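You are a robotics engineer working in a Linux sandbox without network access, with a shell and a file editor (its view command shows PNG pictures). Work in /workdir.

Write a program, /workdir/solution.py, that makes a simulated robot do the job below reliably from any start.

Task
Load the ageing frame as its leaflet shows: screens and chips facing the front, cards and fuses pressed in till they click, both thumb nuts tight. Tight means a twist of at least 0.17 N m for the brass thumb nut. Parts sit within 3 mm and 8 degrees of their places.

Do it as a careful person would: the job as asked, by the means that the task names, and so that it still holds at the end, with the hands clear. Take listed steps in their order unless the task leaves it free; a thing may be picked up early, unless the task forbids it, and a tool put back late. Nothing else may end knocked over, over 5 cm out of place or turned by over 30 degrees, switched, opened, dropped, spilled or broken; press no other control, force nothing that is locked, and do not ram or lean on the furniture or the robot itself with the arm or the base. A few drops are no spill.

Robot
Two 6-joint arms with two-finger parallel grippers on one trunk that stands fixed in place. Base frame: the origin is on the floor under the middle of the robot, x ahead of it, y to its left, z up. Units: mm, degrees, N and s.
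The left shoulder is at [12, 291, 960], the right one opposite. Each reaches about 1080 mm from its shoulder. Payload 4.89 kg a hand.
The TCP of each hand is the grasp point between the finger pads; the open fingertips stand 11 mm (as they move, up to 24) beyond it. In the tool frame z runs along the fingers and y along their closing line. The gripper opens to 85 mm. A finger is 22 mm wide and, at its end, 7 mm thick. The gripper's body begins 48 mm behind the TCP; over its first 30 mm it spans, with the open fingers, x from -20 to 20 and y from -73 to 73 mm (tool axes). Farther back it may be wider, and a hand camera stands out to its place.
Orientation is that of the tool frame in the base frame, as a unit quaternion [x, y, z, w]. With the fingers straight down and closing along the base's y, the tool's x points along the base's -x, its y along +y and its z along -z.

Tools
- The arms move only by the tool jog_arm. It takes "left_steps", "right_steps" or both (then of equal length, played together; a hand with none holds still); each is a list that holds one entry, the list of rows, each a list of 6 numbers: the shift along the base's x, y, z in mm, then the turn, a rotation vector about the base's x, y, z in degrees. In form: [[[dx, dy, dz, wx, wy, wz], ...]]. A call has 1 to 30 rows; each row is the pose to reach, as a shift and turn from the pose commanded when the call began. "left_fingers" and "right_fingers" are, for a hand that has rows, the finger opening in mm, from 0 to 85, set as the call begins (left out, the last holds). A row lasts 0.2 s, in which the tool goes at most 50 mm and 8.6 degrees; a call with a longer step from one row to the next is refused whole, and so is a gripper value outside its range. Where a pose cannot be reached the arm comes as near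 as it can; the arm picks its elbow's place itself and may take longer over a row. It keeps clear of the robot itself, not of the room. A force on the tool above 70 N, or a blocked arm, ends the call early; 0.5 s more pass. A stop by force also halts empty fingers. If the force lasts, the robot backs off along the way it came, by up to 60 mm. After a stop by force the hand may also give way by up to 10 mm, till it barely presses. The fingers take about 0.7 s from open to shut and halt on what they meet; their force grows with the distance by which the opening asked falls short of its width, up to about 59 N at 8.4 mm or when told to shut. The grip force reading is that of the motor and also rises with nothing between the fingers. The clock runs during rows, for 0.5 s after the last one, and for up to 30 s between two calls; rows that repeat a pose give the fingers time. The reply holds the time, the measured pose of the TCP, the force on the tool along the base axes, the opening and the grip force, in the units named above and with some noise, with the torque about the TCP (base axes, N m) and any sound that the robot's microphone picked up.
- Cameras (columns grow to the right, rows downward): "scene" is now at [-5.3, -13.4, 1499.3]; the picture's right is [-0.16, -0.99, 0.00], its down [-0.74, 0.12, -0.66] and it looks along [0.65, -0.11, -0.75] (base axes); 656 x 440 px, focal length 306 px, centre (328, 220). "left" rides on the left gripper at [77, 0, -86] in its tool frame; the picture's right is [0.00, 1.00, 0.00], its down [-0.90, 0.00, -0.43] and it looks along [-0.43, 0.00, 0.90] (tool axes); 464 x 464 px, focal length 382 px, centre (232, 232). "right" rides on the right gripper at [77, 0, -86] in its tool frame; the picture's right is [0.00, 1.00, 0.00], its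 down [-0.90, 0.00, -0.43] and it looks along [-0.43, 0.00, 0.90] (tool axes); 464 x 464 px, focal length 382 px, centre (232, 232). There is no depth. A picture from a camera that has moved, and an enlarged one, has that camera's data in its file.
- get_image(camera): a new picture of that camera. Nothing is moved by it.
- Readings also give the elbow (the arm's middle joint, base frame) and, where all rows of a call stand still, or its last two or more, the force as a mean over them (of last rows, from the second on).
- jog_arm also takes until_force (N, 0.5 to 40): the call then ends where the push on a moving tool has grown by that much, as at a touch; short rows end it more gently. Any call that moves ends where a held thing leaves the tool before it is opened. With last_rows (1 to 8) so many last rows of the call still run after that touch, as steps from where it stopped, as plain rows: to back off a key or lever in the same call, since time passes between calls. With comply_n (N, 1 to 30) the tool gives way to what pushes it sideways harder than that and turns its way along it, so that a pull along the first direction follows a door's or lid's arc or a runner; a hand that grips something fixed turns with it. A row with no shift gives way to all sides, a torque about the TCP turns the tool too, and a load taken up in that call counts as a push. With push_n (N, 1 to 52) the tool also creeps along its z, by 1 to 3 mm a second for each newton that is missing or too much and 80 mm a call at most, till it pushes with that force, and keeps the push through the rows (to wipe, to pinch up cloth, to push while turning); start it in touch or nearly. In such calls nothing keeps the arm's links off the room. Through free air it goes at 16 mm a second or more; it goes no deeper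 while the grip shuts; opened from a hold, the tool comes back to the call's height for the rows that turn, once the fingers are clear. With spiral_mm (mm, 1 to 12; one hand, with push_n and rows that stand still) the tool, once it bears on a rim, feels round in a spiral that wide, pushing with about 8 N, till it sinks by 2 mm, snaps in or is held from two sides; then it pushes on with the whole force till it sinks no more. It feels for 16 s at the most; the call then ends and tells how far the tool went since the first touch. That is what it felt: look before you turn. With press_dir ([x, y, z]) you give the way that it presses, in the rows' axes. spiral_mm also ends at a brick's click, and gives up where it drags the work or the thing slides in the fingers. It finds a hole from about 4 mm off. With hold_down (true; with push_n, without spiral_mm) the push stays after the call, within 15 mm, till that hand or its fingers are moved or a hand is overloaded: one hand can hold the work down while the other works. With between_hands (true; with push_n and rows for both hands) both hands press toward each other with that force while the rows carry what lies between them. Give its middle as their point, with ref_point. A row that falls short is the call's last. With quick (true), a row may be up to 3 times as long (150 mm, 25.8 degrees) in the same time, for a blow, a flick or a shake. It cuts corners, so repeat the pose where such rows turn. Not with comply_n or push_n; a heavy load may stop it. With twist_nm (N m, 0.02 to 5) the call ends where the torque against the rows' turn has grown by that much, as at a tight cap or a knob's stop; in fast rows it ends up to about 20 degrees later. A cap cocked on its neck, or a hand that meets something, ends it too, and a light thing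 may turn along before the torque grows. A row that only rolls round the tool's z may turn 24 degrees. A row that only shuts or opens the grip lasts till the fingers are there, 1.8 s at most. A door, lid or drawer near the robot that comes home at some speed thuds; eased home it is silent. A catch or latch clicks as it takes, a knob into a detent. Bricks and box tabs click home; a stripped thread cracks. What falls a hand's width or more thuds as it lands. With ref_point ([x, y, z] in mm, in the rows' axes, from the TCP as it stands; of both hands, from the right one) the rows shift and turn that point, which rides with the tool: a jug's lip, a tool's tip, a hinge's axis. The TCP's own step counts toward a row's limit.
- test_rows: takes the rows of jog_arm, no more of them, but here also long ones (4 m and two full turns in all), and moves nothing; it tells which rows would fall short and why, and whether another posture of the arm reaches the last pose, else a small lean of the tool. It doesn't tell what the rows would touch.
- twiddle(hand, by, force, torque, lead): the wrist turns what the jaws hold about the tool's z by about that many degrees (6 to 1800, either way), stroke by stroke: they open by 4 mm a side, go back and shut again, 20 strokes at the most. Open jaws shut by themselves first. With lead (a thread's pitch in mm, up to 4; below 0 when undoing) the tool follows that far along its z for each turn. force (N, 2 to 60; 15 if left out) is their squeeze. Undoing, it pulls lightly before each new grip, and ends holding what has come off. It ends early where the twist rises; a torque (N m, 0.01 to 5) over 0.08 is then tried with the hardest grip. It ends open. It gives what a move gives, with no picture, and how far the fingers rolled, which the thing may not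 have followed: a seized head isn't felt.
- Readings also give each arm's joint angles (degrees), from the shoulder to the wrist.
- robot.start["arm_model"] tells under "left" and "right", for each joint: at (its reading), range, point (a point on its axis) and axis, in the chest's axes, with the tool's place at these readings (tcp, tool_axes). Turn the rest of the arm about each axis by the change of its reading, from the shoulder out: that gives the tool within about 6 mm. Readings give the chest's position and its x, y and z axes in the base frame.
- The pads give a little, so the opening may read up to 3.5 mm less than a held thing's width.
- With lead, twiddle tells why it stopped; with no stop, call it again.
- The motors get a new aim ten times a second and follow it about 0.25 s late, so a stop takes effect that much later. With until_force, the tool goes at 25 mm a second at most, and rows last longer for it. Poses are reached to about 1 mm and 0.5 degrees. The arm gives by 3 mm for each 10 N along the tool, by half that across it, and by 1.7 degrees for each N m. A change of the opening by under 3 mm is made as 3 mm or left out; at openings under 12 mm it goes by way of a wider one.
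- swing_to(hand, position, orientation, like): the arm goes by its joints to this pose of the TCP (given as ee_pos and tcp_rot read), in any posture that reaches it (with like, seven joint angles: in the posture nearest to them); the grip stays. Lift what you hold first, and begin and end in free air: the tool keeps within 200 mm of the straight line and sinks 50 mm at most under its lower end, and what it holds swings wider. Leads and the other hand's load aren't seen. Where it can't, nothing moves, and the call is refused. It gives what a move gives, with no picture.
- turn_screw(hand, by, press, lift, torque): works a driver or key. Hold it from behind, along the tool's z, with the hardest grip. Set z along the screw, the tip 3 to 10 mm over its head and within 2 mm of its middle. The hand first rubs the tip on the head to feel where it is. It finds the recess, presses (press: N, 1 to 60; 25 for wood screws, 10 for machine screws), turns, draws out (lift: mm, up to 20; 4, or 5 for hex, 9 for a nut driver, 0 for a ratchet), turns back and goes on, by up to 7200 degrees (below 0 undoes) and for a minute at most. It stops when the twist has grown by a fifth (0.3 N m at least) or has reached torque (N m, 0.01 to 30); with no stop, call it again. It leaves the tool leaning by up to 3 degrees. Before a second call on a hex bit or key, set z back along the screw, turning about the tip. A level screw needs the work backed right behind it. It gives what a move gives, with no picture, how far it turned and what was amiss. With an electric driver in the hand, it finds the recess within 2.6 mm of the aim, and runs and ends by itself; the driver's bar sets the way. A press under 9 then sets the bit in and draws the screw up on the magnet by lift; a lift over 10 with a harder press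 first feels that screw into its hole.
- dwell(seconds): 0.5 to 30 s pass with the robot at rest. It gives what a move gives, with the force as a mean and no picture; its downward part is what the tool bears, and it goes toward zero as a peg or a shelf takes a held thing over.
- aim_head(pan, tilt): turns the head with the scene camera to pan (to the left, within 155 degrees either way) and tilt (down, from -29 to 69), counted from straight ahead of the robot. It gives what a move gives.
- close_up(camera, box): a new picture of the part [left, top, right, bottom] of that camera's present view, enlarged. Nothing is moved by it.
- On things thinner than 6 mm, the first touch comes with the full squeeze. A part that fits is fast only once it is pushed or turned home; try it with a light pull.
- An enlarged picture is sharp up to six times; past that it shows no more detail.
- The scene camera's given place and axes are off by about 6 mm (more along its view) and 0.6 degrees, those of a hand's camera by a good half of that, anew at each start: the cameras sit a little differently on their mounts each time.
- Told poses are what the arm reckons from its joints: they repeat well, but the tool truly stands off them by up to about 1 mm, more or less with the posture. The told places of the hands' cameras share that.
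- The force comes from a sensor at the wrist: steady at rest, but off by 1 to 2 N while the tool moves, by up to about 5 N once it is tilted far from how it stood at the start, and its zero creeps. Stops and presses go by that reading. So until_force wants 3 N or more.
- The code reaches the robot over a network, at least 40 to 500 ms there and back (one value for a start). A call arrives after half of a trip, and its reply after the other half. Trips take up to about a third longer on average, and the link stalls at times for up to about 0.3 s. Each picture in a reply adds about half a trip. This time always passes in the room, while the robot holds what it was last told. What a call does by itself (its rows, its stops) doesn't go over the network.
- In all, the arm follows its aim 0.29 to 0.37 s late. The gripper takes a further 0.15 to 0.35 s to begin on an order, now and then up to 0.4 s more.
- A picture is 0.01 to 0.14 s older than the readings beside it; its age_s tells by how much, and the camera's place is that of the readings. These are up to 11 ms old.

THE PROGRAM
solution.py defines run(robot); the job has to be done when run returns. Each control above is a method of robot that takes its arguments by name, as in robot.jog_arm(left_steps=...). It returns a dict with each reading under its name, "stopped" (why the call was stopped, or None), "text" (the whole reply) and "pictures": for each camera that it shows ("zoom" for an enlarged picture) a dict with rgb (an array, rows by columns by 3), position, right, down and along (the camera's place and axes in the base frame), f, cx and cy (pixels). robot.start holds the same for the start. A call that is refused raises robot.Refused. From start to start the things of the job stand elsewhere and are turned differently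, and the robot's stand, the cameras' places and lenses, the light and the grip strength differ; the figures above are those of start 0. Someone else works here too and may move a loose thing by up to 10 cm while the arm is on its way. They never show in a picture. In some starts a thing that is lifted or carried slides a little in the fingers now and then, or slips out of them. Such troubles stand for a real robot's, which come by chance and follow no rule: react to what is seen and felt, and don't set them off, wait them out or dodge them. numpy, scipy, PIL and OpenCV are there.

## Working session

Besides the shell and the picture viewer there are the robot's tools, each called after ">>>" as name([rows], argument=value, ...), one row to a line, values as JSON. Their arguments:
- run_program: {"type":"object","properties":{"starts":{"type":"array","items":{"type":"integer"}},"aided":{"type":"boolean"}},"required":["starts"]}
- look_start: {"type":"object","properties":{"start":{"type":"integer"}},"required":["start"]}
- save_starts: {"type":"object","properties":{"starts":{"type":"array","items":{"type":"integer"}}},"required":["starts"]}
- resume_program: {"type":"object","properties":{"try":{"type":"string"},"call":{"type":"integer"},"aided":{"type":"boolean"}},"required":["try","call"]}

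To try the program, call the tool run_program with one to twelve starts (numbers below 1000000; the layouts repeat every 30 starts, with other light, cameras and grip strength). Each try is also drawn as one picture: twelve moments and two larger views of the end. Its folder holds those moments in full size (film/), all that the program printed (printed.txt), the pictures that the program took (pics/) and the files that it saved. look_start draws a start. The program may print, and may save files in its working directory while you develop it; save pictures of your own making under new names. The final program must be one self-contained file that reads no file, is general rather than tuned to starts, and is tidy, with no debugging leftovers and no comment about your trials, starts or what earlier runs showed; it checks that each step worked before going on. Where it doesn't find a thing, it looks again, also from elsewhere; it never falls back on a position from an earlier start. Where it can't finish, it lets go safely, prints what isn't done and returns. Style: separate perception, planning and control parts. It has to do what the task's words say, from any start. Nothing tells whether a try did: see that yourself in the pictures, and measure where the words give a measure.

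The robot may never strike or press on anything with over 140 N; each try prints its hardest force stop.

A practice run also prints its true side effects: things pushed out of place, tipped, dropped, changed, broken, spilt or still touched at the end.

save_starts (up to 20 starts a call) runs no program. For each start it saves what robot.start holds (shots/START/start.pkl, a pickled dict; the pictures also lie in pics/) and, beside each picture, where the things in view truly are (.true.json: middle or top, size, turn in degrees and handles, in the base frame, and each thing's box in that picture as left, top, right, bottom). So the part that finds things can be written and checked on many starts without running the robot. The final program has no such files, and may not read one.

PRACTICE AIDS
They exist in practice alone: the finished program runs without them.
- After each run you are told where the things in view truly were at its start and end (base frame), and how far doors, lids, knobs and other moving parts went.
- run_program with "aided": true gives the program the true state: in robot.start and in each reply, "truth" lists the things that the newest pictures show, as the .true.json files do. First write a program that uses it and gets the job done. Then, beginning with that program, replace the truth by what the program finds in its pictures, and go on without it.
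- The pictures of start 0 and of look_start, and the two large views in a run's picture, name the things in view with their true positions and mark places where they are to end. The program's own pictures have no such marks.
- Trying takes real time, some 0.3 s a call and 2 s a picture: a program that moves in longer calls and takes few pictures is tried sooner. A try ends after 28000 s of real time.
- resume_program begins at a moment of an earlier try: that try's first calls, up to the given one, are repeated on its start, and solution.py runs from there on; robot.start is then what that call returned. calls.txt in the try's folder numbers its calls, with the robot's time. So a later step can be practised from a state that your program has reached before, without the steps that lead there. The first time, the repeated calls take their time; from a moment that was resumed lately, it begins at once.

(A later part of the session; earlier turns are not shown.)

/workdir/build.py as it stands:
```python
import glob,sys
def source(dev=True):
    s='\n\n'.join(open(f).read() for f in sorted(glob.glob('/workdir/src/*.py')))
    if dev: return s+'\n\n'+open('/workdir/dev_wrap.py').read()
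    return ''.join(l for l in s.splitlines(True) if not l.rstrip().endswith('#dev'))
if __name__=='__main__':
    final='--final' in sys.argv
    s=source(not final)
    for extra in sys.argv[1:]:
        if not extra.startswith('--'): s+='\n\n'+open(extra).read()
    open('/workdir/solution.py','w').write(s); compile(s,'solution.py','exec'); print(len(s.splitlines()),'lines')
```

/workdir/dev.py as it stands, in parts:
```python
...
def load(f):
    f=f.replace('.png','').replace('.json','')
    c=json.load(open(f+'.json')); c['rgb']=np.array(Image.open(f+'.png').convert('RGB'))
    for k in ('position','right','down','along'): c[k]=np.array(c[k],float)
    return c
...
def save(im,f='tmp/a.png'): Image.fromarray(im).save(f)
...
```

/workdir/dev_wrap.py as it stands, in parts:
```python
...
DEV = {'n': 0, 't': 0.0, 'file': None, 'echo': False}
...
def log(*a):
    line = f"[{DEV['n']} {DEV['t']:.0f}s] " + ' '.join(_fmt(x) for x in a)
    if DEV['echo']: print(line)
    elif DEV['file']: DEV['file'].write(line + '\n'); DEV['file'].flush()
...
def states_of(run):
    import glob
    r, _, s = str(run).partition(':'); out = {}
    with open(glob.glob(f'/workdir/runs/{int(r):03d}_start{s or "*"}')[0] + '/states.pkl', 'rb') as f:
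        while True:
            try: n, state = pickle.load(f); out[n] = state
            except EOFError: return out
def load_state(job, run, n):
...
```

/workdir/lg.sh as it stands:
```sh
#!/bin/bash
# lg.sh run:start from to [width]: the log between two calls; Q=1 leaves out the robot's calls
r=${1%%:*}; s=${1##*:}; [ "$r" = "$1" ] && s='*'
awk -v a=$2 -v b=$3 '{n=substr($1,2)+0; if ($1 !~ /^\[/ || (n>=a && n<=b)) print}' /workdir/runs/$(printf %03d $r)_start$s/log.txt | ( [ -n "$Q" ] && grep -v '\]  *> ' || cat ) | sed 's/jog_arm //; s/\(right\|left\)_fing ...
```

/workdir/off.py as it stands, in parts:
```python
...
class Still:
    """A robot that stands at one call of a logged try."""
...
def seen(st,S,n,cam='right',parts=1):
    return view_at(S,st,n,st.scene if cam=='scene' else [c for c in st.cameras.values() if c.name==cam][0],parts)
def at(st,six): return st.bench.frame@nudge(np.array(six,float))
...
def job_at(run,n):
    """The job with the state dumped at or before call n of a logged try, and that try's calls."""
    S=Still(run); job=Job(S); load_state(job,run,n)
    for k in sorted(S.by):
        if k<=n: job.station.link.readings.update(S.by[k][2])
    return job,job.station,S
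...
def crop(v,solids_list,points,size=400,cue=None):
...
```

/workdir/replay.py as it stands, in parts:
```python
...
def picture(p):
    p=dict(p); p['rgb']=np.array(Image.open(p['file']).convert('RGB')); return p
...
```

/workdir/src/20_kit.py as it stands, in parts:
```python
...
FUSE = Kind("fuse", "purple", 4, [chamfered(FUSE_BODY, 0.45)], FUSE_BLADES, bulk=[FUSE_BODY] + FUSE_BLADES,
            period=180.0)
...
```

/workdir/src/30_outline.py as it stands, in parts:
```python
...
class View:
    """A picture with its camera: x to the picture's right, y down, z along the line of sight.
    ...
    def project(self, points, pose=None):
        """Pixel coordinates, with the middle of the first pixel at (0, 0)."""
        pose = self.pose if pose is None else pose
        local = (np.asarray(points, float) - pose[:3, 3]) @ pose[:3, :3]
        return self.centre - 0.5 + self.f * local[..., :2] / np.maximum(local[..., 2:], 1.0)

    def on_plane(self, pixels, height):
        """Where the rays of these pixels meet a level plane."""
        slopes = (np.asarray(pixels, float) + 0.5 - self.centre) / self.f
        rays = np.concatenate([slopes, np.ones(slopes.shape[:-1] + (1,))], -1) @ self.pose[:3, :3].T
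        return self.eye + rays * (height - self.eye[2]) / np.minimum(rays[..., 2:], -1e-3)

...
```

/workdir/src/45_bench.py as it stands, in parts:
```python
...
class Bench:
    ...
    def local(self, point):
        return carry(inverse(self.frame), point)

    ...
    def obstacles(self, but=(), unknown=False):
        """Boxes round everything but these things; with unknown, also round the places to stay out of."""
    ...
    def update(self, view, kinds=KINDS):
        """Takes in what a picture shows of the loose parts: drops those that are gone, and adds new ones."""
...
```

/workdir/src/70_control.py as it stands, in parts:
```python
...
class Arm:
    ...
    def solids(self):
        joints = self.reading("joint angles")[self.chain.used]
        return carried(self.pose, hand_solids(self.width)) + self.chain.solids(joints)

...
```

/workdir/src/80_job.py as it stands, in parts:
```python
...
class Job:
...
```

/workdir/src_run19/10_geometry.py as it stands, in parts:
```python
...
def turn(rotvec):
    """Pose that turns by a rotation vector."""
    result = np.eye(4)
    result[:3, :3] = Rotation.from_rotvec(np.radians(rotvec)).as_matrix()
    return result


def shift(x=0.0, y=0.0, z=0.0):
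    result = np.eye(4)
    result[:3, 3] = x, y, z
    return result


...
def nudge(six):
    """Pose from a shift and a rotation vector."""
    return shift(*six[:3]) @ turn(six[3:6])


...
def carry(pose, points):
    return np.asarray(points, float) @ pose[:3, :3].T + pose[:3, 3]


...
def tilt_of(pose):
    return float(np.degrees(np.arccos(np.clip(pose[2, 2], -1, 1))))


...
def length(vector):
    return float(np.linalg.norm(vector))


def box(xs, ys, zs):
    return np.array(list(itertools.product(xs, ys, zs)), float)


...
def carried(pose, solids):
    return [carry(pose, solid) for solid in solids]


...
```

```bash
cd /workdir && cat > tmp/fuses_truth.py <<'E'
import json,glob,numpy as np
for s in range(22):
    T={}
    for f in glob.glob(f'shots/{s}/pics/*.true.json'):
        d=json.load(open(f)); L=d if isinstance(d,list) else d.get('things',d)
        for t in L: T[(t['name'],tuple(t['centre']))]=t
    T=list(T.values())
    fr=[t for t in T if 'frame' in t['name']]
    if s==0: print(sorted(set(t['name'] for t in T)))
    if not fr: print(s,'no frame'); continue
    c=np.array(fr[0]['centre']); a=np.radians(-45)
    R=np.array([[np.cos(a),np.sin(a)],[-np.sin(a),np.cos(a)]])
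    out=[]
    for t in T:
        if 'fuse' in t['name'] and 'rack' not in t['name']:
            uv=R@(np.array(t['centre'][:2])-c[:2])
            if t['tilt']>5: out.append(f"({uv[0]:.0f},{uv[1]:.0f},z{t['centre'][2]:.0f} y{t['yaw']+45:.0f} t{t['tilt']} {t['foot_top_z'][0]:.0f}-{t['foot_top_z'][1]:.0f})")
            else: out.append(f"S{uv[1]:.0f}")
    print(s,fr[0]['name'],fr[0]['yaw'],' '.join(out))
E
python3 tmp/fuses_truth.py; python3 -c "
import json
d=json.load(open('/workdir/shots/8/pics/000_scene.true.json'))
print(d.keys())
for k,v in d.items():
    if k!='things': print(k,str(v)[:600])
for t in d['things']: 
    if not any(w in t['name'] for w in ('cradle','display','fuse','card')): print(t)
"
```

```text
['brown module cradle', 'burn-in display', 'green driver card', 'purple blade fuse', 'red clamp bar']
0 no frame
1 no frame
2 no frame
3 no frame
4 no frame
5 no frame
6 no frame
7 no frame
8 no frame
9 no frame
10 no frame
11 no frame
12 no frame
13 no frame
14 no frame
15 no frame
16 no frame
17 no frame
18 no frame
19 no frame
20 no frame
21 no frame
dict_keys(['time_s', 'things'])
time_s 0.0
{'name': 'red clamp bar', 'centre': [810.0, 15.0, 744.0], 'size': [286.0, 16.0, 8.0], 'yaw': -42.0, 'tilt': 0, 'foot_top_z': [740.0, 748.0], 'box': [296, 174, 352, 218]}
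```

```bash
cd /workdir && cat > tmp/fuses_truth.py <<'E'
import json,glob,numpy as np
for s in range(22):
    T={}
    for f in glob.glob(f'shots/{s}/pics/*.true.json'):
        d=json.load(open(f)); L=d['things']
        for t in L: T[(t['name'],tuple(t['centre']))]=t
    T=list(T.values())
    a=np.radians(-45)
    R=np.array([[np.cos(a),np.sin(a)],[-np.sin(a),np.cos(a)]])
    D=[R@np.array(t['centre'][:2]) for t in T if 'display' in t['name']]
    if len(D)<4: print(s,'displays',len(D))
    ref=np.array([min(d[0] for d in D),min(d[1] for d in D)])
    F=[t for t in T if 'fuse' in t['name']]
    out=[]
    for t in F:
        uv=R@np.array(t['centre'][:2])-ref+(-205,-90)
        out.append(f"({uv[0]:.0f},{uv[1]:.0f}"+(f",z{t['centre'][2]:.0f} y{t['yaw']+45:.0f} t{t['tilt']} {t['foot_top_z'][0]:.0f}-{t['foot_top_z'][1]:.0f})" if t['tilt']>5 else ' S)'))
    print(s,' '.join(out))
E
python3 tmp/fuses_truth.py; Q=1 ./lg.sh 21:8 0 60 170 | grep -v settle | head -60
```

```text
0 (180,-93,z743 y199 t90 740-745) (292,-84,z743 y-127 t90 740-745) (217,-40,z747 y3 t90 744-749) (226,12 S)
1 (226,-90 S) (245,-36,z745 y-73 t68 738-752) (226,-22 S) (226,12 S)
2 (246,-103,z745 y211 t82 739-752) (226,-56 S) (226,-22 S) (226,12 S)
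3 (226,-90 S) (291,-75,z743 y109 t90 740-745) (248,-36,z745 y214 t82 739-751) (226,12 S)
4 (219,-115,z744 y170 t66 737-751) (226,-56 S) (226,-22 S) (226,12 S)
5 (226,-90 S) (289,-119,z743 y-121 t90 740-745) (226,-22 S) (226,12 S)
6 (279,-91,z743 y122 t90 740-745) (226,-56 S) (226,-22 S) (226,12 S)
7 (281,-79,z743 y119 t90 740-745) (166,-135,z743 y137 t90 740-745) (226,-22 S) (226,12 S)
8 (226,-90 S) (301,-41,z743 y213 t90 740-745) (226,-22 S) (226,12 S)
9 (226,-90 S) (226,-56 S) (226,-22 S) (226,12 S)
10 (186,-98,z743 y98 t90 740-745) (210,-75,z746 y-93 t114 740-753) (226,-22 S) (226,12 S)
11 (221,-113,z746 y-107 t85 739-752) (226,-56 S) (206,-36,z745 y160 t85 739-751) (226,12 S)
12 (226,-90 S) (226,-56 S) (226,-22 S) (226,12 S)
13 (215,-73,z747 y178 t90 744-749) (226,-56 S) (226,-22 S) (226,12 S)
14 (226,-89 S) (226,-55 S) (226,-21 S) (226,13 S)
15 (226,-90 S) (226,-56 S) (206,-13,z745 y-53 t100 740-751) (226,12 S)
16 (226,-90 S) (168,-106,z743 y-91 t90 740-745) (226,-22 S) (226,12 S)
17 (226,-89 S) (226,-55 S) (226,-21 S) (226,13 S)
18 (226,-89 S) (226,-55 S) (226,-21 S) (226,13 S)
19 (226,-90 S) (229,-117,z745 y-61 t95 740-750) (201,-53,z743 y87 t90 740-745) (226,12 S)
20 (226,-90 S) (282,-109,z743 y103 t90 740-745) (226,-22 S) (226,12 S)
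21 (226,-90 S) (226,-56 S) (226,-22 S) (226,12 S)
[4 6s] frame [725.14 -87.28 768. ] -45 0.74
[16 34s] calibrated right [718.63 -79.3 767.31] -44.95 [ 0.26 -0.46 -0.69 0.05 0.15 -0.31 2.63 0.11 -0.12 -0.18] 0.96
[21 52s] feel top True -0.01
[22 54s] calibrated right [718.63 -79.3 767.3 ] -44.95 [ 0. 0. 0. 0. 0.15 -0.31 2.64 0.11 -0.12 -0.18] 0.96
[27 59s] leaflet [ 66. 190. -28.] -41.95 0.54
[27 59s] found blue pattern card [213.59 85.5 14.9 ] -45.07 2.57 score 0.94 0.97
[27 59s] found green driver card [213.45 119.6 14.9 ] -44.83 1.69 score 0.92 0.91
[27 59s] found green driver card [214.77 154.89 14.9 ] -44.88 1.08 score 0.89 0.62
[27 59s] found green driver card [213.15 17.08 14.9 ] -44.90 2.32 score 0.88 1
[27 59s] found green driver card [213.62 51.46 14.9 ] -45.17 2.06 score 0.88 0.88
[27 59s] found clamp bar [ -2.95 130.32 -24. ] -41.62 0.03 score 0.81 0.95
[27 59s] found thumb nut [ -41.87 -154.31 -19. ] 0.33 0 score 0.91 0.71
[27 59s] found thumb nut [ 70.51 -157.68 -19. ] 0.07 0 score 0.87 0.73
[27 59s] facing cradle -0.81 0.99 0.87
[27 59s] found cradle [-238.32 28.37 -20.88] -35.52 0.01 score 0.75 0.99
[27 59s] facing cradle -1.04 1 0.89
[27 59s] found cradle [-263.63 82.35 -20.87] -50.75 0.02 score 0.74 1
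[27 59s] facing cradle -1.07 1 0.86
[27 59s] found cradle [-250.84 142.67 -20.87] -49.89 0.01 score 0.74 1
[27 59s] facing cradle -0.84 0.97 0.89
[27 59s] found cradle [-258.65 277.04 -20.87] 102.27 0.01 score 0.80 0.97
[27 59s] found display [-266.6 -39.04 30. ] -44.81 4.04 score 0.92 0.93
[27 59s] found display [-266.62 -73.12 30. ] -44.71 3.62 score 0.90 0.87
[27 59s] found display [-267.08 -107.07 30. ] -44.74 3.11 score 0.91 0.87
[27 59s] found display [-267.12 -141.08 30. ] -44.77 2.63 score 0.91 0.85
[27 59s] rack candidate [ 199.01 -180.99 -28. ] 0.09 0.12 0.02
[27 59s] rack candidate [ 202.97 -140.59 -28. ] 0.17 0.33 0.03
[27 59s] rack candidate [-170. -90. -28.] 0.10 0 0
[27 59s] rack candidate [199.43 -87.42 -28. ] 0.20 0.34 0.05
[27 59s] rack candidate [-214.4 -87.28 -28. ] 0.11 0.83 0
[27 59s] rack candidate [-266.34 -60.49 -28. ] 0.15 0.54 0
[27 59s] rack candidate [203.22 -55.39 -28. ] 0.14 0.36 0.05
[27 59s] rack candidate [-192.22 -47.36 -28. ] 0.16 0 0
[27 59s] rack candidate [244. -42. -28.] 0.09 0 0.06
[27 59s] rack candidate [-170. -16. -28.] 0.11 0 0
[27 59s] rack candidate [-215.38 -11.63 -28. ] 0.09 0 0
[27 59s] rack candidate [-266.23 -1.39 -28. ] 0.12 0.31 0
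[27 59s] rack candidate [199.46 12.86 -28. ] 0.12 0.18 0.04
[27 59s] rack candidate [-176. 22. -28.] 0.08 0 0
[27 59s] rack candidate [-241.95 58.46 -28. ] 0.12 0 0
[27 59s] rack candidate [-176. 58. -28.] 0.09 0 0
[27 59s] rack candidate [197.6 71.99 -28. ] 0.13 0 0
[27 59s] rack candidate [-230. 96. -28.] 0.11 0 0
[27 59s] rack candidate [-330.03 108. -28. ] 0.09 0.33 0
[27 59s] rack candidate [-172.47 131.88 -28. ] 0.11 0 0
[27 59s] rack candidate [198.99 131.88 -28. ] 0.11 0 0
[27 59s] rack candidate [-336.76 148.32 -28. ] 0.09 0.27 0
[27 59s] rack candidate [-244. 148. -28.] 0.11 0 0
[31 77s] rack [200.12 -87.57 -28. ] [ 0.69 -0.16 0.02] 0.48
[31 77s] facing fuse 0.52 1 1
[31 77s] found fuse [272.98 -86.19 -25.4 ] 168.69 89.99 score 0.85 1
[31 77s] found fuse [ 199.92 -139.13 -10.3 ] -44.75 0 score 0.73 1
[31 77s] found fuse [200.39 -70.91 -10.3 ] -44.64 0 score 0.72 1
[31 77s] found fuse [200.66 -36.79 -10.3 ] -44.36 0 score 0.73 1
[31 77s] MOVE pattern card seat right ((0, 0, 39), 0, 0, 4.50) 0.52 from [213.57 87.25 -23.96 2.57 0.03 -0.12]
[33 82s] inspect blue pattern card 0 [212.67 87.31 -23.95 3.15 0.09 -0.11] moved [-0.59 0.68 0.01 0.46 -0.36 0. ] 1 173
[40 97s] take -0.27 8.10 [ 0.21 0.3 -0.25] [ 0.06 -0.25 0.24]
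[44 104s] as taken [-0. -0. 0.07 -0.53 -0.09 -0.11 0.08 0. -0.23 -0.16] 0.97 130 73.51
[44 104s] slid [-0.22 -0. 0.58 -0.6 -0.2 -0.09 0.1 0. -0.07 0.02] 0.97 131 75.58
[44 104s] in hand [-0. -0. 0.07 -0.53 -0.09 -0.11 0.08 0. -0.23 -0.16] 0.97 130 truth ()
```

```bash
cd /workdir && python3 -c "import mujoco" ; cat > tmp/n1.py <<'E'
exec(open('off.py').read())
from PIL import Image
ims=[]
for run in ('21:8','21:2','21:3','21:11'):
    job,st,S=job_at(run,31)
    v=seen(st,S,3,'scene')
    b=st.bench
    xs,ys=np.meshgrid(np.arange(100,800,1.5),np.arange(450,-300,-1.5))
    px=v.project(carry(b.ground,np.stack([xs,ys,0*xs],-1))).astype(np.float32)
    im=cv2.remap(np.clip(v.rgb,0,255).astype(np.uint8),px,None,cv2.INTER_CUBIC)
    for u in (325,): cv2.line(im,(int((u-100)/1.5),0),(int((u-100)/1.5),500),(255,0,0),1)
    ims.append(im)
Image.fromarray(np.vstack([np.hstack(ims[:2]),np.hstack(ims[2:])])).save('tmp/a.png')
E
python3 tmp/n1.py; ./lg.sh 21:8 0 4
```

```text
[1 3s] > r 12 {} [ 380.2 -400. 1099.9] F [0.8 0.5 0. ] M [-0.07 0.12 0. ] w 85.20 g 0.10 
[2 6s] > l 11 {} [ 380.4 400.1 1099.5] F [-0.1 -0.3 0.7] M [ 0.06 -0.03 0. ] w 85.20 g 0 
[4 6s] frame [725.14 -87.28 768. ] -45 0.74
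```

View /workdir/tmp/a.png

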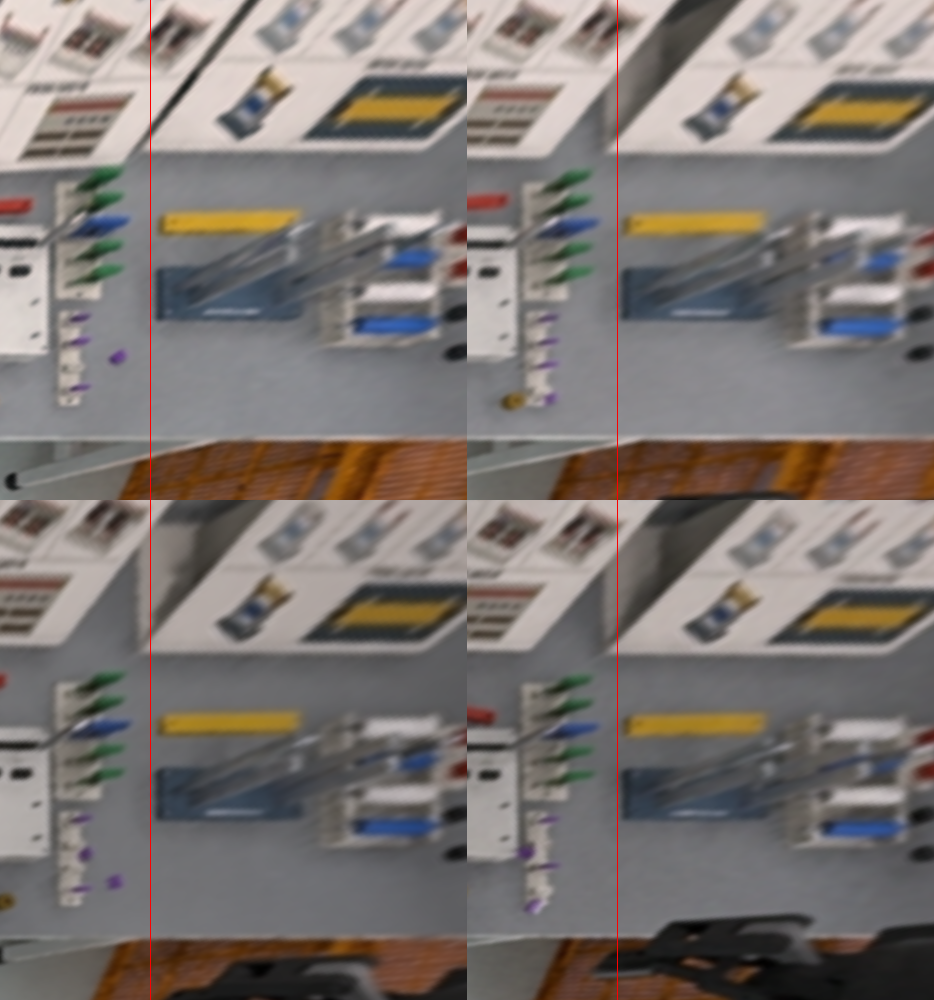

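```bash
cd /workdir && cat > tmp/n2.py <<'E'
exec(open('off.py').read())
from PIL import Image
import glob
best=[]
for run in ('21:8','21:2','21:3','21:11','21:5','21:6','21:7'):
    job,st,S=job_at(run,31)
    b=st.bench
    pts=carry(b.ground,box((340,440),(-30,45),(0,100)))
    for n,(name,kw,r) in S.by.items():
        for k,p in (r.get('pictures') or {}).items():
            if k=='scene' or (k=='zoom' and kw.get('camera')=='scene'): continue
            R=np.column_stack([p['right'],p['down'],p['along']]); l=(pts-p['position'])@R
            px=l[:,:2]/np.maximum(l[:,2:],1)*p['f']+(p['cx'],p['cy'])
            c=((px>0)&(px<464)).all(1).sum()
            if c>=4: best.append((c,run,n,k,np.linalg.norm(l.mean(0)).round()))
best.sort(key=lambda x:(-x[0],x[4]))
print(best[:30])
E
python3 tmp/n2.py
```

```text
[(np.int64(8), '21:7', 0, 'right', np.float64(476.0)), (np.int64(8), '21:8', 0, 'right', np.float64(583.0)), (np.int64(8), '21:6', 0, 'right', np.float64(597.0)), (np.int64(7), '21:2', 0, 'right', np.float64(601.0)), (np.int64(7), '21:5', 0, 'right', np.float64(644.0)), (np.int64(6), '21:2', 51, 'zoom', np.float64(459.0)), (np.int64(6), '21:2', 248, 'zoom', np.float64(459.0)), (np.int64(6), '21:5', 355, 'right', np.float64(571.0)), (np.int64(6), '21:6', 312, 'right', np.float64(571.0)), (np.int64(5), '21:11', 0, 'right', np.float64(592.0)), (np.int64(5), '21:3', 0, 'right', np.float64(633.0)), (np.int64(4), '21:8', 302, 'zoom', np.float64(258.0)), (np.int64(4), '21:8', 320, 'zoom', np.float64(258.0)), (np.int64(4), '21:8', 343, 'zoom', np.float64(258.0)), (np.int64(4), '21:8', 388, 'zoom', np.float64(258.0)), (np.int64(4), '21:3', 290, 'zoom', np.float64(281.0)), (np.int64(4), '21:2', 43, 'zoom', np.float64(343.0)), (np.int64(4), '21:2', 73, 'zoom', np.float64(344.0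)), (np.int64(4), '21:2', 240, 'zoom', np.float64(344.0)), (np.int64(4), '21:2', 270, 'zoom', np.float64(344.0)), (np.int64(4), '21:7', 383, 'right', np.float64(571.0))]
```

```bash
cd /workdir && cat > tmp/n3.py <<'E'
exec(open('off.py').read())
from PIL import Image
ims=[]
SOL=[box((332,545),(-32,46),(0,12)),box((372,545),(-15,30),(0,170)),box((338,545),(105,128),(0,15))]
for run,n,cam in (('21:7',0,'right'),('21:6',0,'right'),('21:2',51,'right'),('21:8',302,'right'),('21:2',43,'right'),('21:8',3,'scene')):
    job,st,S=job_at(run,max(n,31))
    b=st.bench
    p=S.by[n][2]['pictures']; p=p.get(cam) or p['zoom']
    v=View(replay.picture(p),(st.scene if cam=='scene' else st.cameras[st.arms[0]]).mount)
    sol=carried(b.ground,SOL)
    ims.append(crop(v,[(sol,(255,0,0))],np.concatenate(sol) if n in(0,3) else v.on_plane(np.array([[60,60],[400,400]]),740),500))
Image.fromarray(np.vstack([np.hstack(ims[:3]),np.hstack(ims[3:])])).save('tmp/a.png')
E
python3 tmp/n3.py
```

```text
(no output)
```

View /workdir/tmp/a.png

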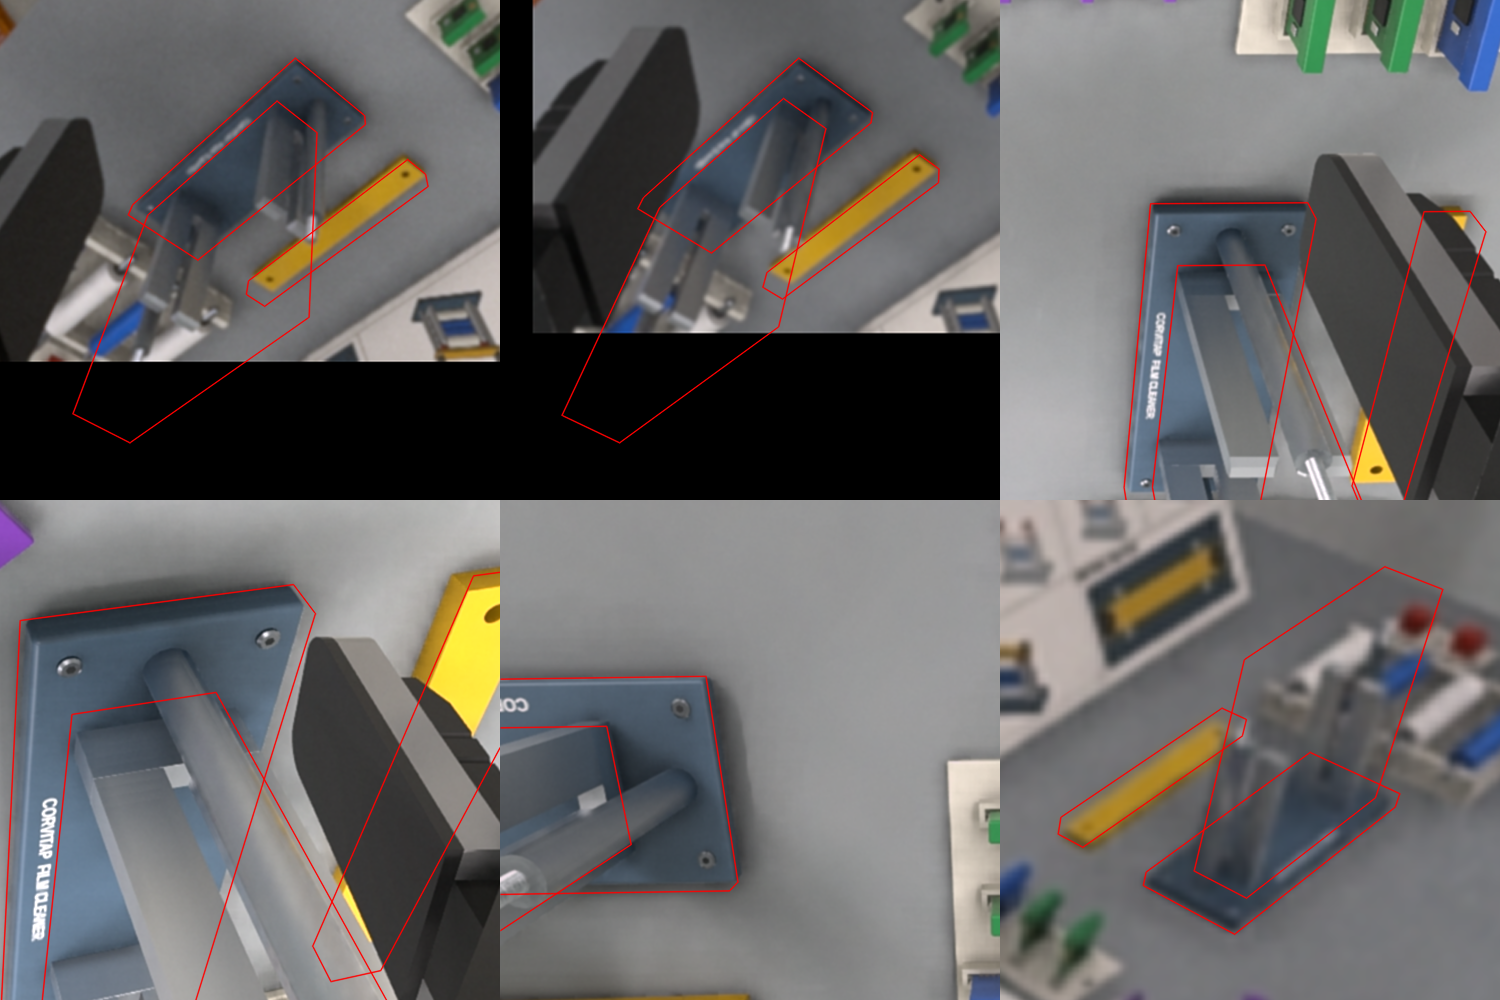

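```bash
cd /workdir && for d in runs/019_* runs/021_*; do echo "$d: $(grep -h MISHAP $d/log.txt | sed 's/MISHAP //' | cut -c1-70 | head -8 | tr '\n' ';')"; done; cat runs/021_start8/printed.txt | head -30; ls runs/021_start8
```

```text
runs/019_start1: 
runs/019_start10: [164 283s] fuse 1 it slipped out of the fingers;
runs/019_start13: [420 1096s] cradle 4 there is no way to it;[421 1098s] cradle 4 there is no way to it;[422 1100s] cradle 4 there is no way to it;[423 1102s] cradle 4 there is no way to it;[424 1114s] cradle 4 there is no way to it;[425 1126s] cradle 4 there is no way to it;[426 1139s] cradle 4 there is no way to it;
runs/019_start21: [164 255s] driver card 3 the grip doesn't suit;[214 334s] driver card 4 it isn't there any more;
runs/021_start11: 
runs/021_start12: 
runs/021_start14: [454 1205s] cradle 4 it slipped out of the fingers;[516 1324s] display 2 it slipped out of the fingers;
runs/021_start15: 
runs/021_start16: 
runs/021_start17: 
runs/021_start2: [114 187s] pattern card it doesn't sit right;[309 546s] fuse 1 the fingers didn't get hold of it;[323 584s] fuse 1 the fingers didn't get hold of it;[336 618s] fuse 1 the fingers didn't get hold of it;[350 655s] fuse 1 the fingers didn't get hold of it;[364 691s] fuse 1 the fingers didn't get hold of it;[378 728s] fuse 1 the fingers didn't get hold of it;[390 760s] fuse 1 the fingers didn't get hold of it;
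runs/021_start3: 
runs/021_start5: 
runs/021_start6: 
runs/021_start7: 
runs/021_start8: [182 400s] fuse 2 it slipped out of the fingers;[276 614s] fuse 4 the fingers didn't get hold of it;[325 786s] fuse 4 the grip doesn't suit;[370 943s] fuse 4 the grip doesn't suit;
fuse 2: it slipped out of the fingers
fuse 4: the fingers didn't get hold of it
fuse 4: the grip doesn't suit
fuse 4: the grip doesn't suit
Stopped: fuse 4 couldn't be fitted
Not done: fuse 4, clamp bar, thumb nut 1, thumb nut 2, cradle 1, cradle 2, cradle 3, cradle 4, display 1, display 2, display 3, display 4
calls.txt
film
film.png
log.txt
pics
printed.txt
replies.pkl
solution.py
states.pkl
```

```bash
cd /workdir && cat > tmp/n4.py <<'E'
exec(open('off.py').read())
DEV['echo']=False
for run in ('21:8','21:2','21:3','21:11','21:5','21:6','21:7','21:12','21:14','21:15','21:16','21:17','19:21','19:10','19:13','19:1'):
    job,st,S=job_at(run,31)
    b=st.bench
    known={}
    for n in sorted(S.by):
        r=S.by[n][2]
        for t in r.get('truth') or []:
            c=b.local(np.array(t['centre']))
            if abs(c[0])<150 and abs(c[1])<97: continue
            if t['foot_top_z'][0]>750: continue
            L=known.setdefault(t['name'],[])
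            if not any(length(c-x)<8 for x in L):
                L.append(c)
                if n>32: print(run,n,t['name'],c.round(),t['yaw'],t['tilt'],t['foot_top_z'])
E
python3 tmp/n4.py; Q=1 ./lg.sh 21:8 235 300 170 | grep -v settle
```

```text
21:8 267 purple blade fuse [303. -44. -24.] 173.0 90 [740.0, 745.0]
21:2 297 purple blade fuse [ 228. -149.  -25.] 165.0 90 [740.0, 745.0]
21:3 305 purple blade fuse [231. -84. -22.] -176.0 64 [737.0, 756.0]
21:11 256 purple blade fuse [173. -95. -25.] 109.0 70 [738.0, 749.0]
21:5 439 ageing frame leaflet [-40. 329. 105.] -45.0 0 [740.0, 1005.0]
19:21 210 green driver card [213.   9. -16.] -45.0 113 [740.0, 765.0]
[237 511s] seated [12.39 23.41 0.83 -0.06 -0.17 0. ] 1 (([13.51 23.79 11.7 ], (769, 788), -45, 0))
[237 511s] MOVE fuse 3 seat right ((0, 0, 14), 0, 0, 4) 0.27 from [200.66 -36.79 -23.3 0. 0. 0.59]
[239 515s] inspect fuse 0 [200.13 -36.69 -23.31 -0. -0. -0.2 ] moved [-0.31 0.44 -0. -0. 0. -0.79] 1 144
[244 527s] take -0.69 5.30 [-0.36 0.13 -0.59] [-0.32 0.13 -0.24]
[248 532s] as taken [ 0.16 0. 0.11 -0. 0.03 0. -0. 0.02 -0.01 0.02] 1 21 10.94
[248 532s] slid [ 0.31 0. 0.21 -0.01 -0.05 0. -0. 0. -0.01 0.02] 1 21 13
[248 532s] in hand [ 0.16 0. 0.11 -0. 0.03 0. -0. 0.02 -0.01 0.02] 1 21 truth (([0.5 0.3 1.4], 0, 0, (784, 804)))
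[248 532s] frame as seen [-0.04 -0.17 0. ] 0.66 44
[251 540s] above [55.96 22.61 15.38 0.09 -0.05 0.39]
[253 544s] contact [56.53 23.17 6.38 0.09 -0.05 0.39]
[254 546s] push 12 [56.6 23.39 5.58 0.09 -0.05 0.28]
[255 549s] push 26 [56.82 23.21 4.98 0.03 -0.2 0.28]
[256 552s] push 40 [56.67 23.17 0.78 0.09 -0.05 0.28]
[256 552s] eased [56.67 23.17 0.78 0.09 -0.05 0.28]
[261 559s] seated [56.44 23.38 0.77 -0.07 -0.24 0.08] 1 (([57.35 23.76 11.7 ], (769, 788), -45, 0))
[263 572s] facing fuse -1.82 1 1
[263 572s] inspect fuse 0 [ 280.39 -96.89 -25.41 32.89 -108.7 -108.93] moved [ 0.23 -0.06 -0.01 -0.23 -0.67 -0.68] 1 118
[265 579s] facing fuse -0.81 1 0.86
[265 579s] facing fuse -2.55 1 0.93
[265 579s] inspect fuse 1 [ 280.14 -96.85 -26.3 31.59 -107.25 -109.12] moved [-0.15 0.21 -0.9 1.15 0.13 0.22] 1 230
[265 579s] MOVE fuse 4 (rest, [200.12 -36.57 -23.3 0. 0. 179.99]) right ((0, -1.80, 14.50), -90, -35, 3) 15.73 from [ 280.14 -96.85 -25.4 32.31 -108.42 -108.42]
[268 593s] facing fuse -0.02 0 0
[268 593s] facing fuse -2.60 0.63 0.66
[268 593s] inspect fuse 2 [ 280.15 -96.85 -26.22 31.6 -107.52 -108.8 ] moved [ 0.01 -0. -0.82 0.89 0.29 0.03] 0.63 366
[274 610s] take -0.18 0 [ 0.95 -0.98 0.7 ] [-0.02 -0.05 -0.09]
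[276 614s] MISHAP fuse 4 the fingers didn't get hold of it
[279 630s] facing fuse 0.01 0 0
[279 630s] inspect fuse 0 [265.91 -75.1 -25.4 87.24 26.02 26.02] moved [ 5.29 25.46 0. -0. -0. 180. ] 0 141
[283 630s] facing fuse 0.70 0.85 1
[283 630s] found fuse [300.76 -41.87 -25.4 ] 172.79 89.98 score 0.91 1
[286 650s] facing fuse -0.06 1 1
[286 650s] inspect fuse 0 [ 308.33 -51.89 -25.45 35.55 -105.17 -105.59] moved [-0.09 0.47 -0.05 0.41 0.34 -0. ] 1 134
[291 662s] DRAG right [290.88 -41.61 2.29 0. 160. -0. ] [278.88 -41.61 2.29 0. 160. -0. ]
[298 698s] facing fuse -0.46 0 0
[298 698s] inspect fuse 0 [ 296.33 -51.89 -25.4 36.07 -105.54 -105.54] moved [ 0. 0. 0. 0. 0. -0.] 0 138
```

```bash
cd /workdir && cat > tmp/f1.py <<'E'
exec(open('off.py').read())
DEV['echo']=False
import glob,pickle,re,json
cases=[]
for d in sorted(glob.glob('runs/019_*')+glob.glob('runs/02*_*')):
    r,s=re.match(r'runs/0(\d+)_start(\d+)',d).groups(); run=f'{r}:{s}'
    try: S=Still(run); states=states_of(run)
    except Exception as e: print(run,'skip',e); continue
    for line in open(d+'/log.txt'):
        m=re.match(r'\[(\d+) \d+s\] inspect fuse (\d) \[([^\]]*)\] moved \[[^\]]*\] ([\d.]+)',line)
        if not m: continue
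        n=int(m[1]); six=np.array(m[3].split(),float)
        if tilt_of(nudge(six))<30 or float(m[4])<0.5: continue
        try: job=Job(S); load_state(job,run,n)
        except Exception as e: print(run,n,'no state'); continue
        st=job.station
        for k in sorted(S.by):
            if k<=n: st.link.readings.update(S.by[k][2])
        name,kw,rep=S.by[n]; side=kw['camera']; arm=[a for a in st.arms if a.side==side][0]
        pose=at(st,six); mid=carry(pose,FUSE.middle)
        T=[t for t in rep.get('truth',[]) if 'fuse' in t['name'] and length(np.array(t['centre'])-mid)<9]
        if not T: print(run,n,'no truth'); continue
        toward=(np.array(T[0]['centre'])-mid)@pose[:3,2]
        th=[t for t in st.bench.things if t.kind is FUSE and length(t.middle-mid)<15]
        cases.append(dict(run=run,n=n,pic=list(rep['pictures'].values())[0],mount=st.cameras[arm].mount,blind=[x for a in st.arms for x in a.solids()],bias=arm.bias,pose=pose,toward=toward,hiding=st.bench.obstacles(th),truth=T[0],local=st.bench.local(mid)))
        print(run,n,st.bench.local(mid).round(),round(tilt_of(pose)),round(toward,1),T[0]['tilt'])
pickle.dump(cases,open('tmp/lying.pkl','wb'))
E
python3 tmp/f1.py 2>&1 | tail -120 | awk '{printf "%s; ", $0} END {print ""}' | sed 's/  */ /g' | cut -c1-5000
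```

```text
19:1 244 [218. -86. -25.] 90 -1.8 68; 19:1 246 [217. -85. -23.] 70 -2.0 68; 19:10 220 [ 164. -146. -25.] 90 -3.6 90; 19:10 222 [ 164. -146. -26.] 95 -3.9 90; 19:10 224 [ 164. -146. -26.] 93 -3.9 90; 19:10 242 [ 60. -45. 3.] 90 -2.8 90; 19:10 266 [ 182. -123. -25.] 90 -2.0 114; 19:10 268 [ 181. -123. -23.] 103 -3.3 114; 19:10 270 [ 181. -123. -23.] 109 -3.4 114; 19:10 289 [ 60. -44. 3.] 90 -2.1 90; 19:13 221 [ 189. -119. -21.] 90 3.0 90; 19:13 223 [ 189. -119. -22.] 90 -2.9 90; 19:13 225 [ 189. -119. -22.] 89 -2.8 90; 19:13 245 [ 60. -44. 3.] 90 -3.4 90; 20:1 skip [Errno 2] No such file or directory: '/workdir/runs/020_start1/pics/000_zoom.png'; 21:11 194 [181. -81. -21.] 89 -2.7 85; 21:11 196 [181. -81. -22.] 87 -2.8 85; 21:11 198 [ 193. -161. -25.] 90 -2.9 85; 21:11 200 [ 191. -160. -23.] 89 -4.3 85; 21:11 221 [181. -84. -25.] 90 -2.6 85; 21:11 223 [179. -84. -23.] 88 -2.2 85; 21:11 243 [ 193. -162. -25.] 91 -3.2 85; 21:11 245 [ 191. -162. -23.] 89 -4.4 85; 21:11 266 [174. -92. -25.] 89 -3.3 70; 21:11 268 [174. -92. -24.] 85 -3.0 70; 21:11 288 [ 195. -164. -25.] 91 -3.4 86; 21:11 290 [ 194. -164. -24.] 90 -4.2 86; 21:11 310 [173. -92. -25.] 90 -2.8 90; 21:11 312 [174. -92. -26.] 91 -2.9 90; 21:11 332 [ 196. -165. -25.] 91 -3.4 86; 21:11 334 [ 195. -165. -24.] 90 -4.1 86; 21:15 215 [178. -64. -25.] 90 -2.7 100; 21:15 217 [177. -64. -24.] 95 -3.2 100; 21:16 266 [ 138. -154. -25.] 90 3.5 90; 21:16 268 [ 138. -154. -25.] 90 -3.5 90; 21:16 270 [ 139. -154. -25.] 94 -3.4 90; 21:2 221 [ 220. -148. -25.] 90 -1.4 82; 21:2 223 [ 219. -148. -22.] 83 -2.2 82; 21:2 297 [ 227. -147. -25.] 90 -2.4 90; 21:2 299 [ 227. -147. -25.] 88 -2.4 90; 21:2 301 [ 227. -147. -25.] 90 -2.2 90; 21:2 311 [ 227. -147. -25.] 90 -2.4 90; 21:2 313 [ 227. -147. -25.] 89 -2.4 90; 21:2 315 [ 227.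 -147. -25.] 89 -2.4 90; 21:2 325 [ 227. -147. -25.] 90 -2.5 90; 21:2 327 [ 227. -147. -25.] 89 -2.4 90; 21:2 329 [ 227. -147. -25.] 90 -2.4 90; 21:2 338 [ 227. -147. -25.] 90 -2.4 90; 21:2 340 [ 227. -147. -25.] 89 -2.4 90; 21:2 342 [ 227. -147. -25.] 90 -2.4 90; 21:2 352 [ 227. -147. -25.] 90 -2.5 90; 21:2 354 [ 227. -147. -26.] 89 -2.4 90; 21:2 356 [ 227. -147. -25.] 90 -2.3 90; 21:2 366 [ 227. -147. -25.] 90 -2.6 90; 21:2 368 [ 227. -147. -26.] 89 -2.5 90; 21:2 370 [ 227. -147. -26.] 90 -2.5 90; 21:2 380 [ 227. -147. -25.] 90 -2.4 90; 21:2 382 [ 227. -147. -26.] 89 -2.3 90; 21:2 384 [ 227. -147. -25.] 89 -2.3 90; 21:2 392 [ 227. -147. -25.] 90 -2.6 90; 21:2 394 [ 227. -147. -26.] 89 -2.5 90; 21:2 396 [ 227. -147. -26.] 89 -2.4 90; 21:2 406 [ 227. -147. -25.] 90 -2.5 90; 21:2 408 [ 227. -147. -25.] 89 -2.4 90; 21:2 410 [ 227. -147. -25.] 90 -2.4 90; 21:3 200 [ 268. -123. -25.] 90 -3.6 90; 21:3 202 [ 268. -123. -26.] 89 -3.5 90; 21:3 204 [ 268. -123. -26.] 90 -3.4 90; 21:3 224 [ 60. -44. 3.] 90 -3.0 90; 21:3 271 [221. -83. -25.] 91 1.8 82; 21:3 273 [220. -82. -23.] 96 2.5 82; 21:3 292 [227. -83. -25.] 90 -2.5 69; 21:3 294 [226. -83. -24.] 75 -2.8 69; 21:3 315 [227. -83. -25.] 90 3.3 90; 21:3 317 [227. -83. -26.] 90 -3.2 90; 21:3 338 [228. -82. -25.] 90 2.8 90; 21:3 340 [228. -82. -26.] 90 -2.9 90; 21:3 361 [228. -82. -25.] 90 3.1 90; 21:3 363 [228. -82. -26.] 90 -3.0 90; 21:3 382 [229. -81. -25.] 90 2.7 90; 21:3 384 [230. -81. -26.] 90 -2.5 90; 21:3 405 [230. -81. -25.] 90 3.3 90; 21:3 407 [231. -81. -26.] 90 -3.2 90; 21:5 253 [ 260. -166. -25.] 90 -4.0 90; 21:5 255 [ 261. -166. -26.] 91 -3.7 90; 21:5 257 [ 261. -166. -25.] 90 -3.6 90; 21:6 226 [ 255. -138. -25.] 90 -2.8 90; 21:6 228 [ 255. -138. -25.] 89 -2.8 90; 21:6 230 [ 255. -138. -25.] 90 -2.8 90; 21:6 248 [ 60.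 -44. 3.] 90 -2.9 90; 21:7 192 [ 142. -182. -25.] 90 -3.0 90; 21:7 194 [ 141. -182. -25.] 91 -3.0 90; 21:7 196 [ 141. -182. -25.] 90 -3.0 90; 21:7 215 [ 59. -44. 3.] 90 -2.9 90; 21:7 261 [ 257. -127. -25.] 90 -2.9 90; 21:7 263 [ 257. -127. -25.] 89 -2.7 90; 21:7 265 [ 257. -127. -25.] 90 -2.8 90; 21:7 285 [ 60. -44. 3.] 90 -3.2 90; 21:8 263 [273. -86. -25.] 90 -3.7 90; 21:8 265 [273. -86. -26.] 89 -3.9 90; 21:8 268 no truth; 21:8 286 [300. -42. -25.] 90 -4.0 90; 21:8 304 [299. -42. -25.] 90 -3.8 90; 21:8 322 [298. -40. -25.] 90 -3.4 90; 21:8 325 [300. -41. -26.] 92 2.1 90; 21:8 345 [298. -41. -25.] 90 4.1 90; 21:8 367 [298. -41. -25.] 90 -4.1 90; 21:8 370 [299. -42. -26.] 92 2.6 90; 
```

```bash
cd /workdir && cat > tmp/f2.py <<'E'
exec(open('off.py').read())
DEV['echo']=False
import pickle
from PIL import Image
cases=pickle.load(open('tmp/lying.pkl','rb'))
FLIP=shift(*FUSE.middle)@turn(Y*180)@shift(*-FUSE.middle)
def true_pose(c): return c['pose'] if c['toward']<0 else c['pose']@FLIP
def view(c): return View(replay.picture(c['pic']),c['mount'],c['blind'],c['bias'])
if __name__=='__main__':
    sel=[c for c in cases if not (c['run']=='21:2' and c['n']>301) and not (c['run']=='21:3' and c['n']>345) and not (c['run']=='21:11' and c['n']>270) and abs(c['local'][0]-60)>3]
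    sel=sel+[c for c in cases if abs(c['local'][0]-60)<3][:2]
    print(len(sel))
    ims=[]
    for c in sel[:60]:
        v=view(c); p=true_pose(c)
        xs,zs=np.meshgrid(np.arange(-15,15,0.2),np.arange(32,-6,-0.2))
        px=v.project(carry(p,np.stack([xs,0*xs,zs],-1))).astype(np.float32)
        im=cv2.remap(np.clip(v.rgb,0,255).astype(np.uint8),px,None,cv2.INTER_CUBIC)
        cv2.putText(im,f"{c['run']} {c['n']}",(2,12),0,0.42,(255,0,0) if c['toward']>0 else (0,0,0),1)
        ims.append(im)
    while len(ims)%10: ims.append(ims[0]*0)
    Image.fromarray(np.vstack([np.hstack(ims[i:i+10]) for i in range(0,len(ims),10)])).save('tmp/a.png')
E
python3 tmp/f2.py
```

```text
65
```

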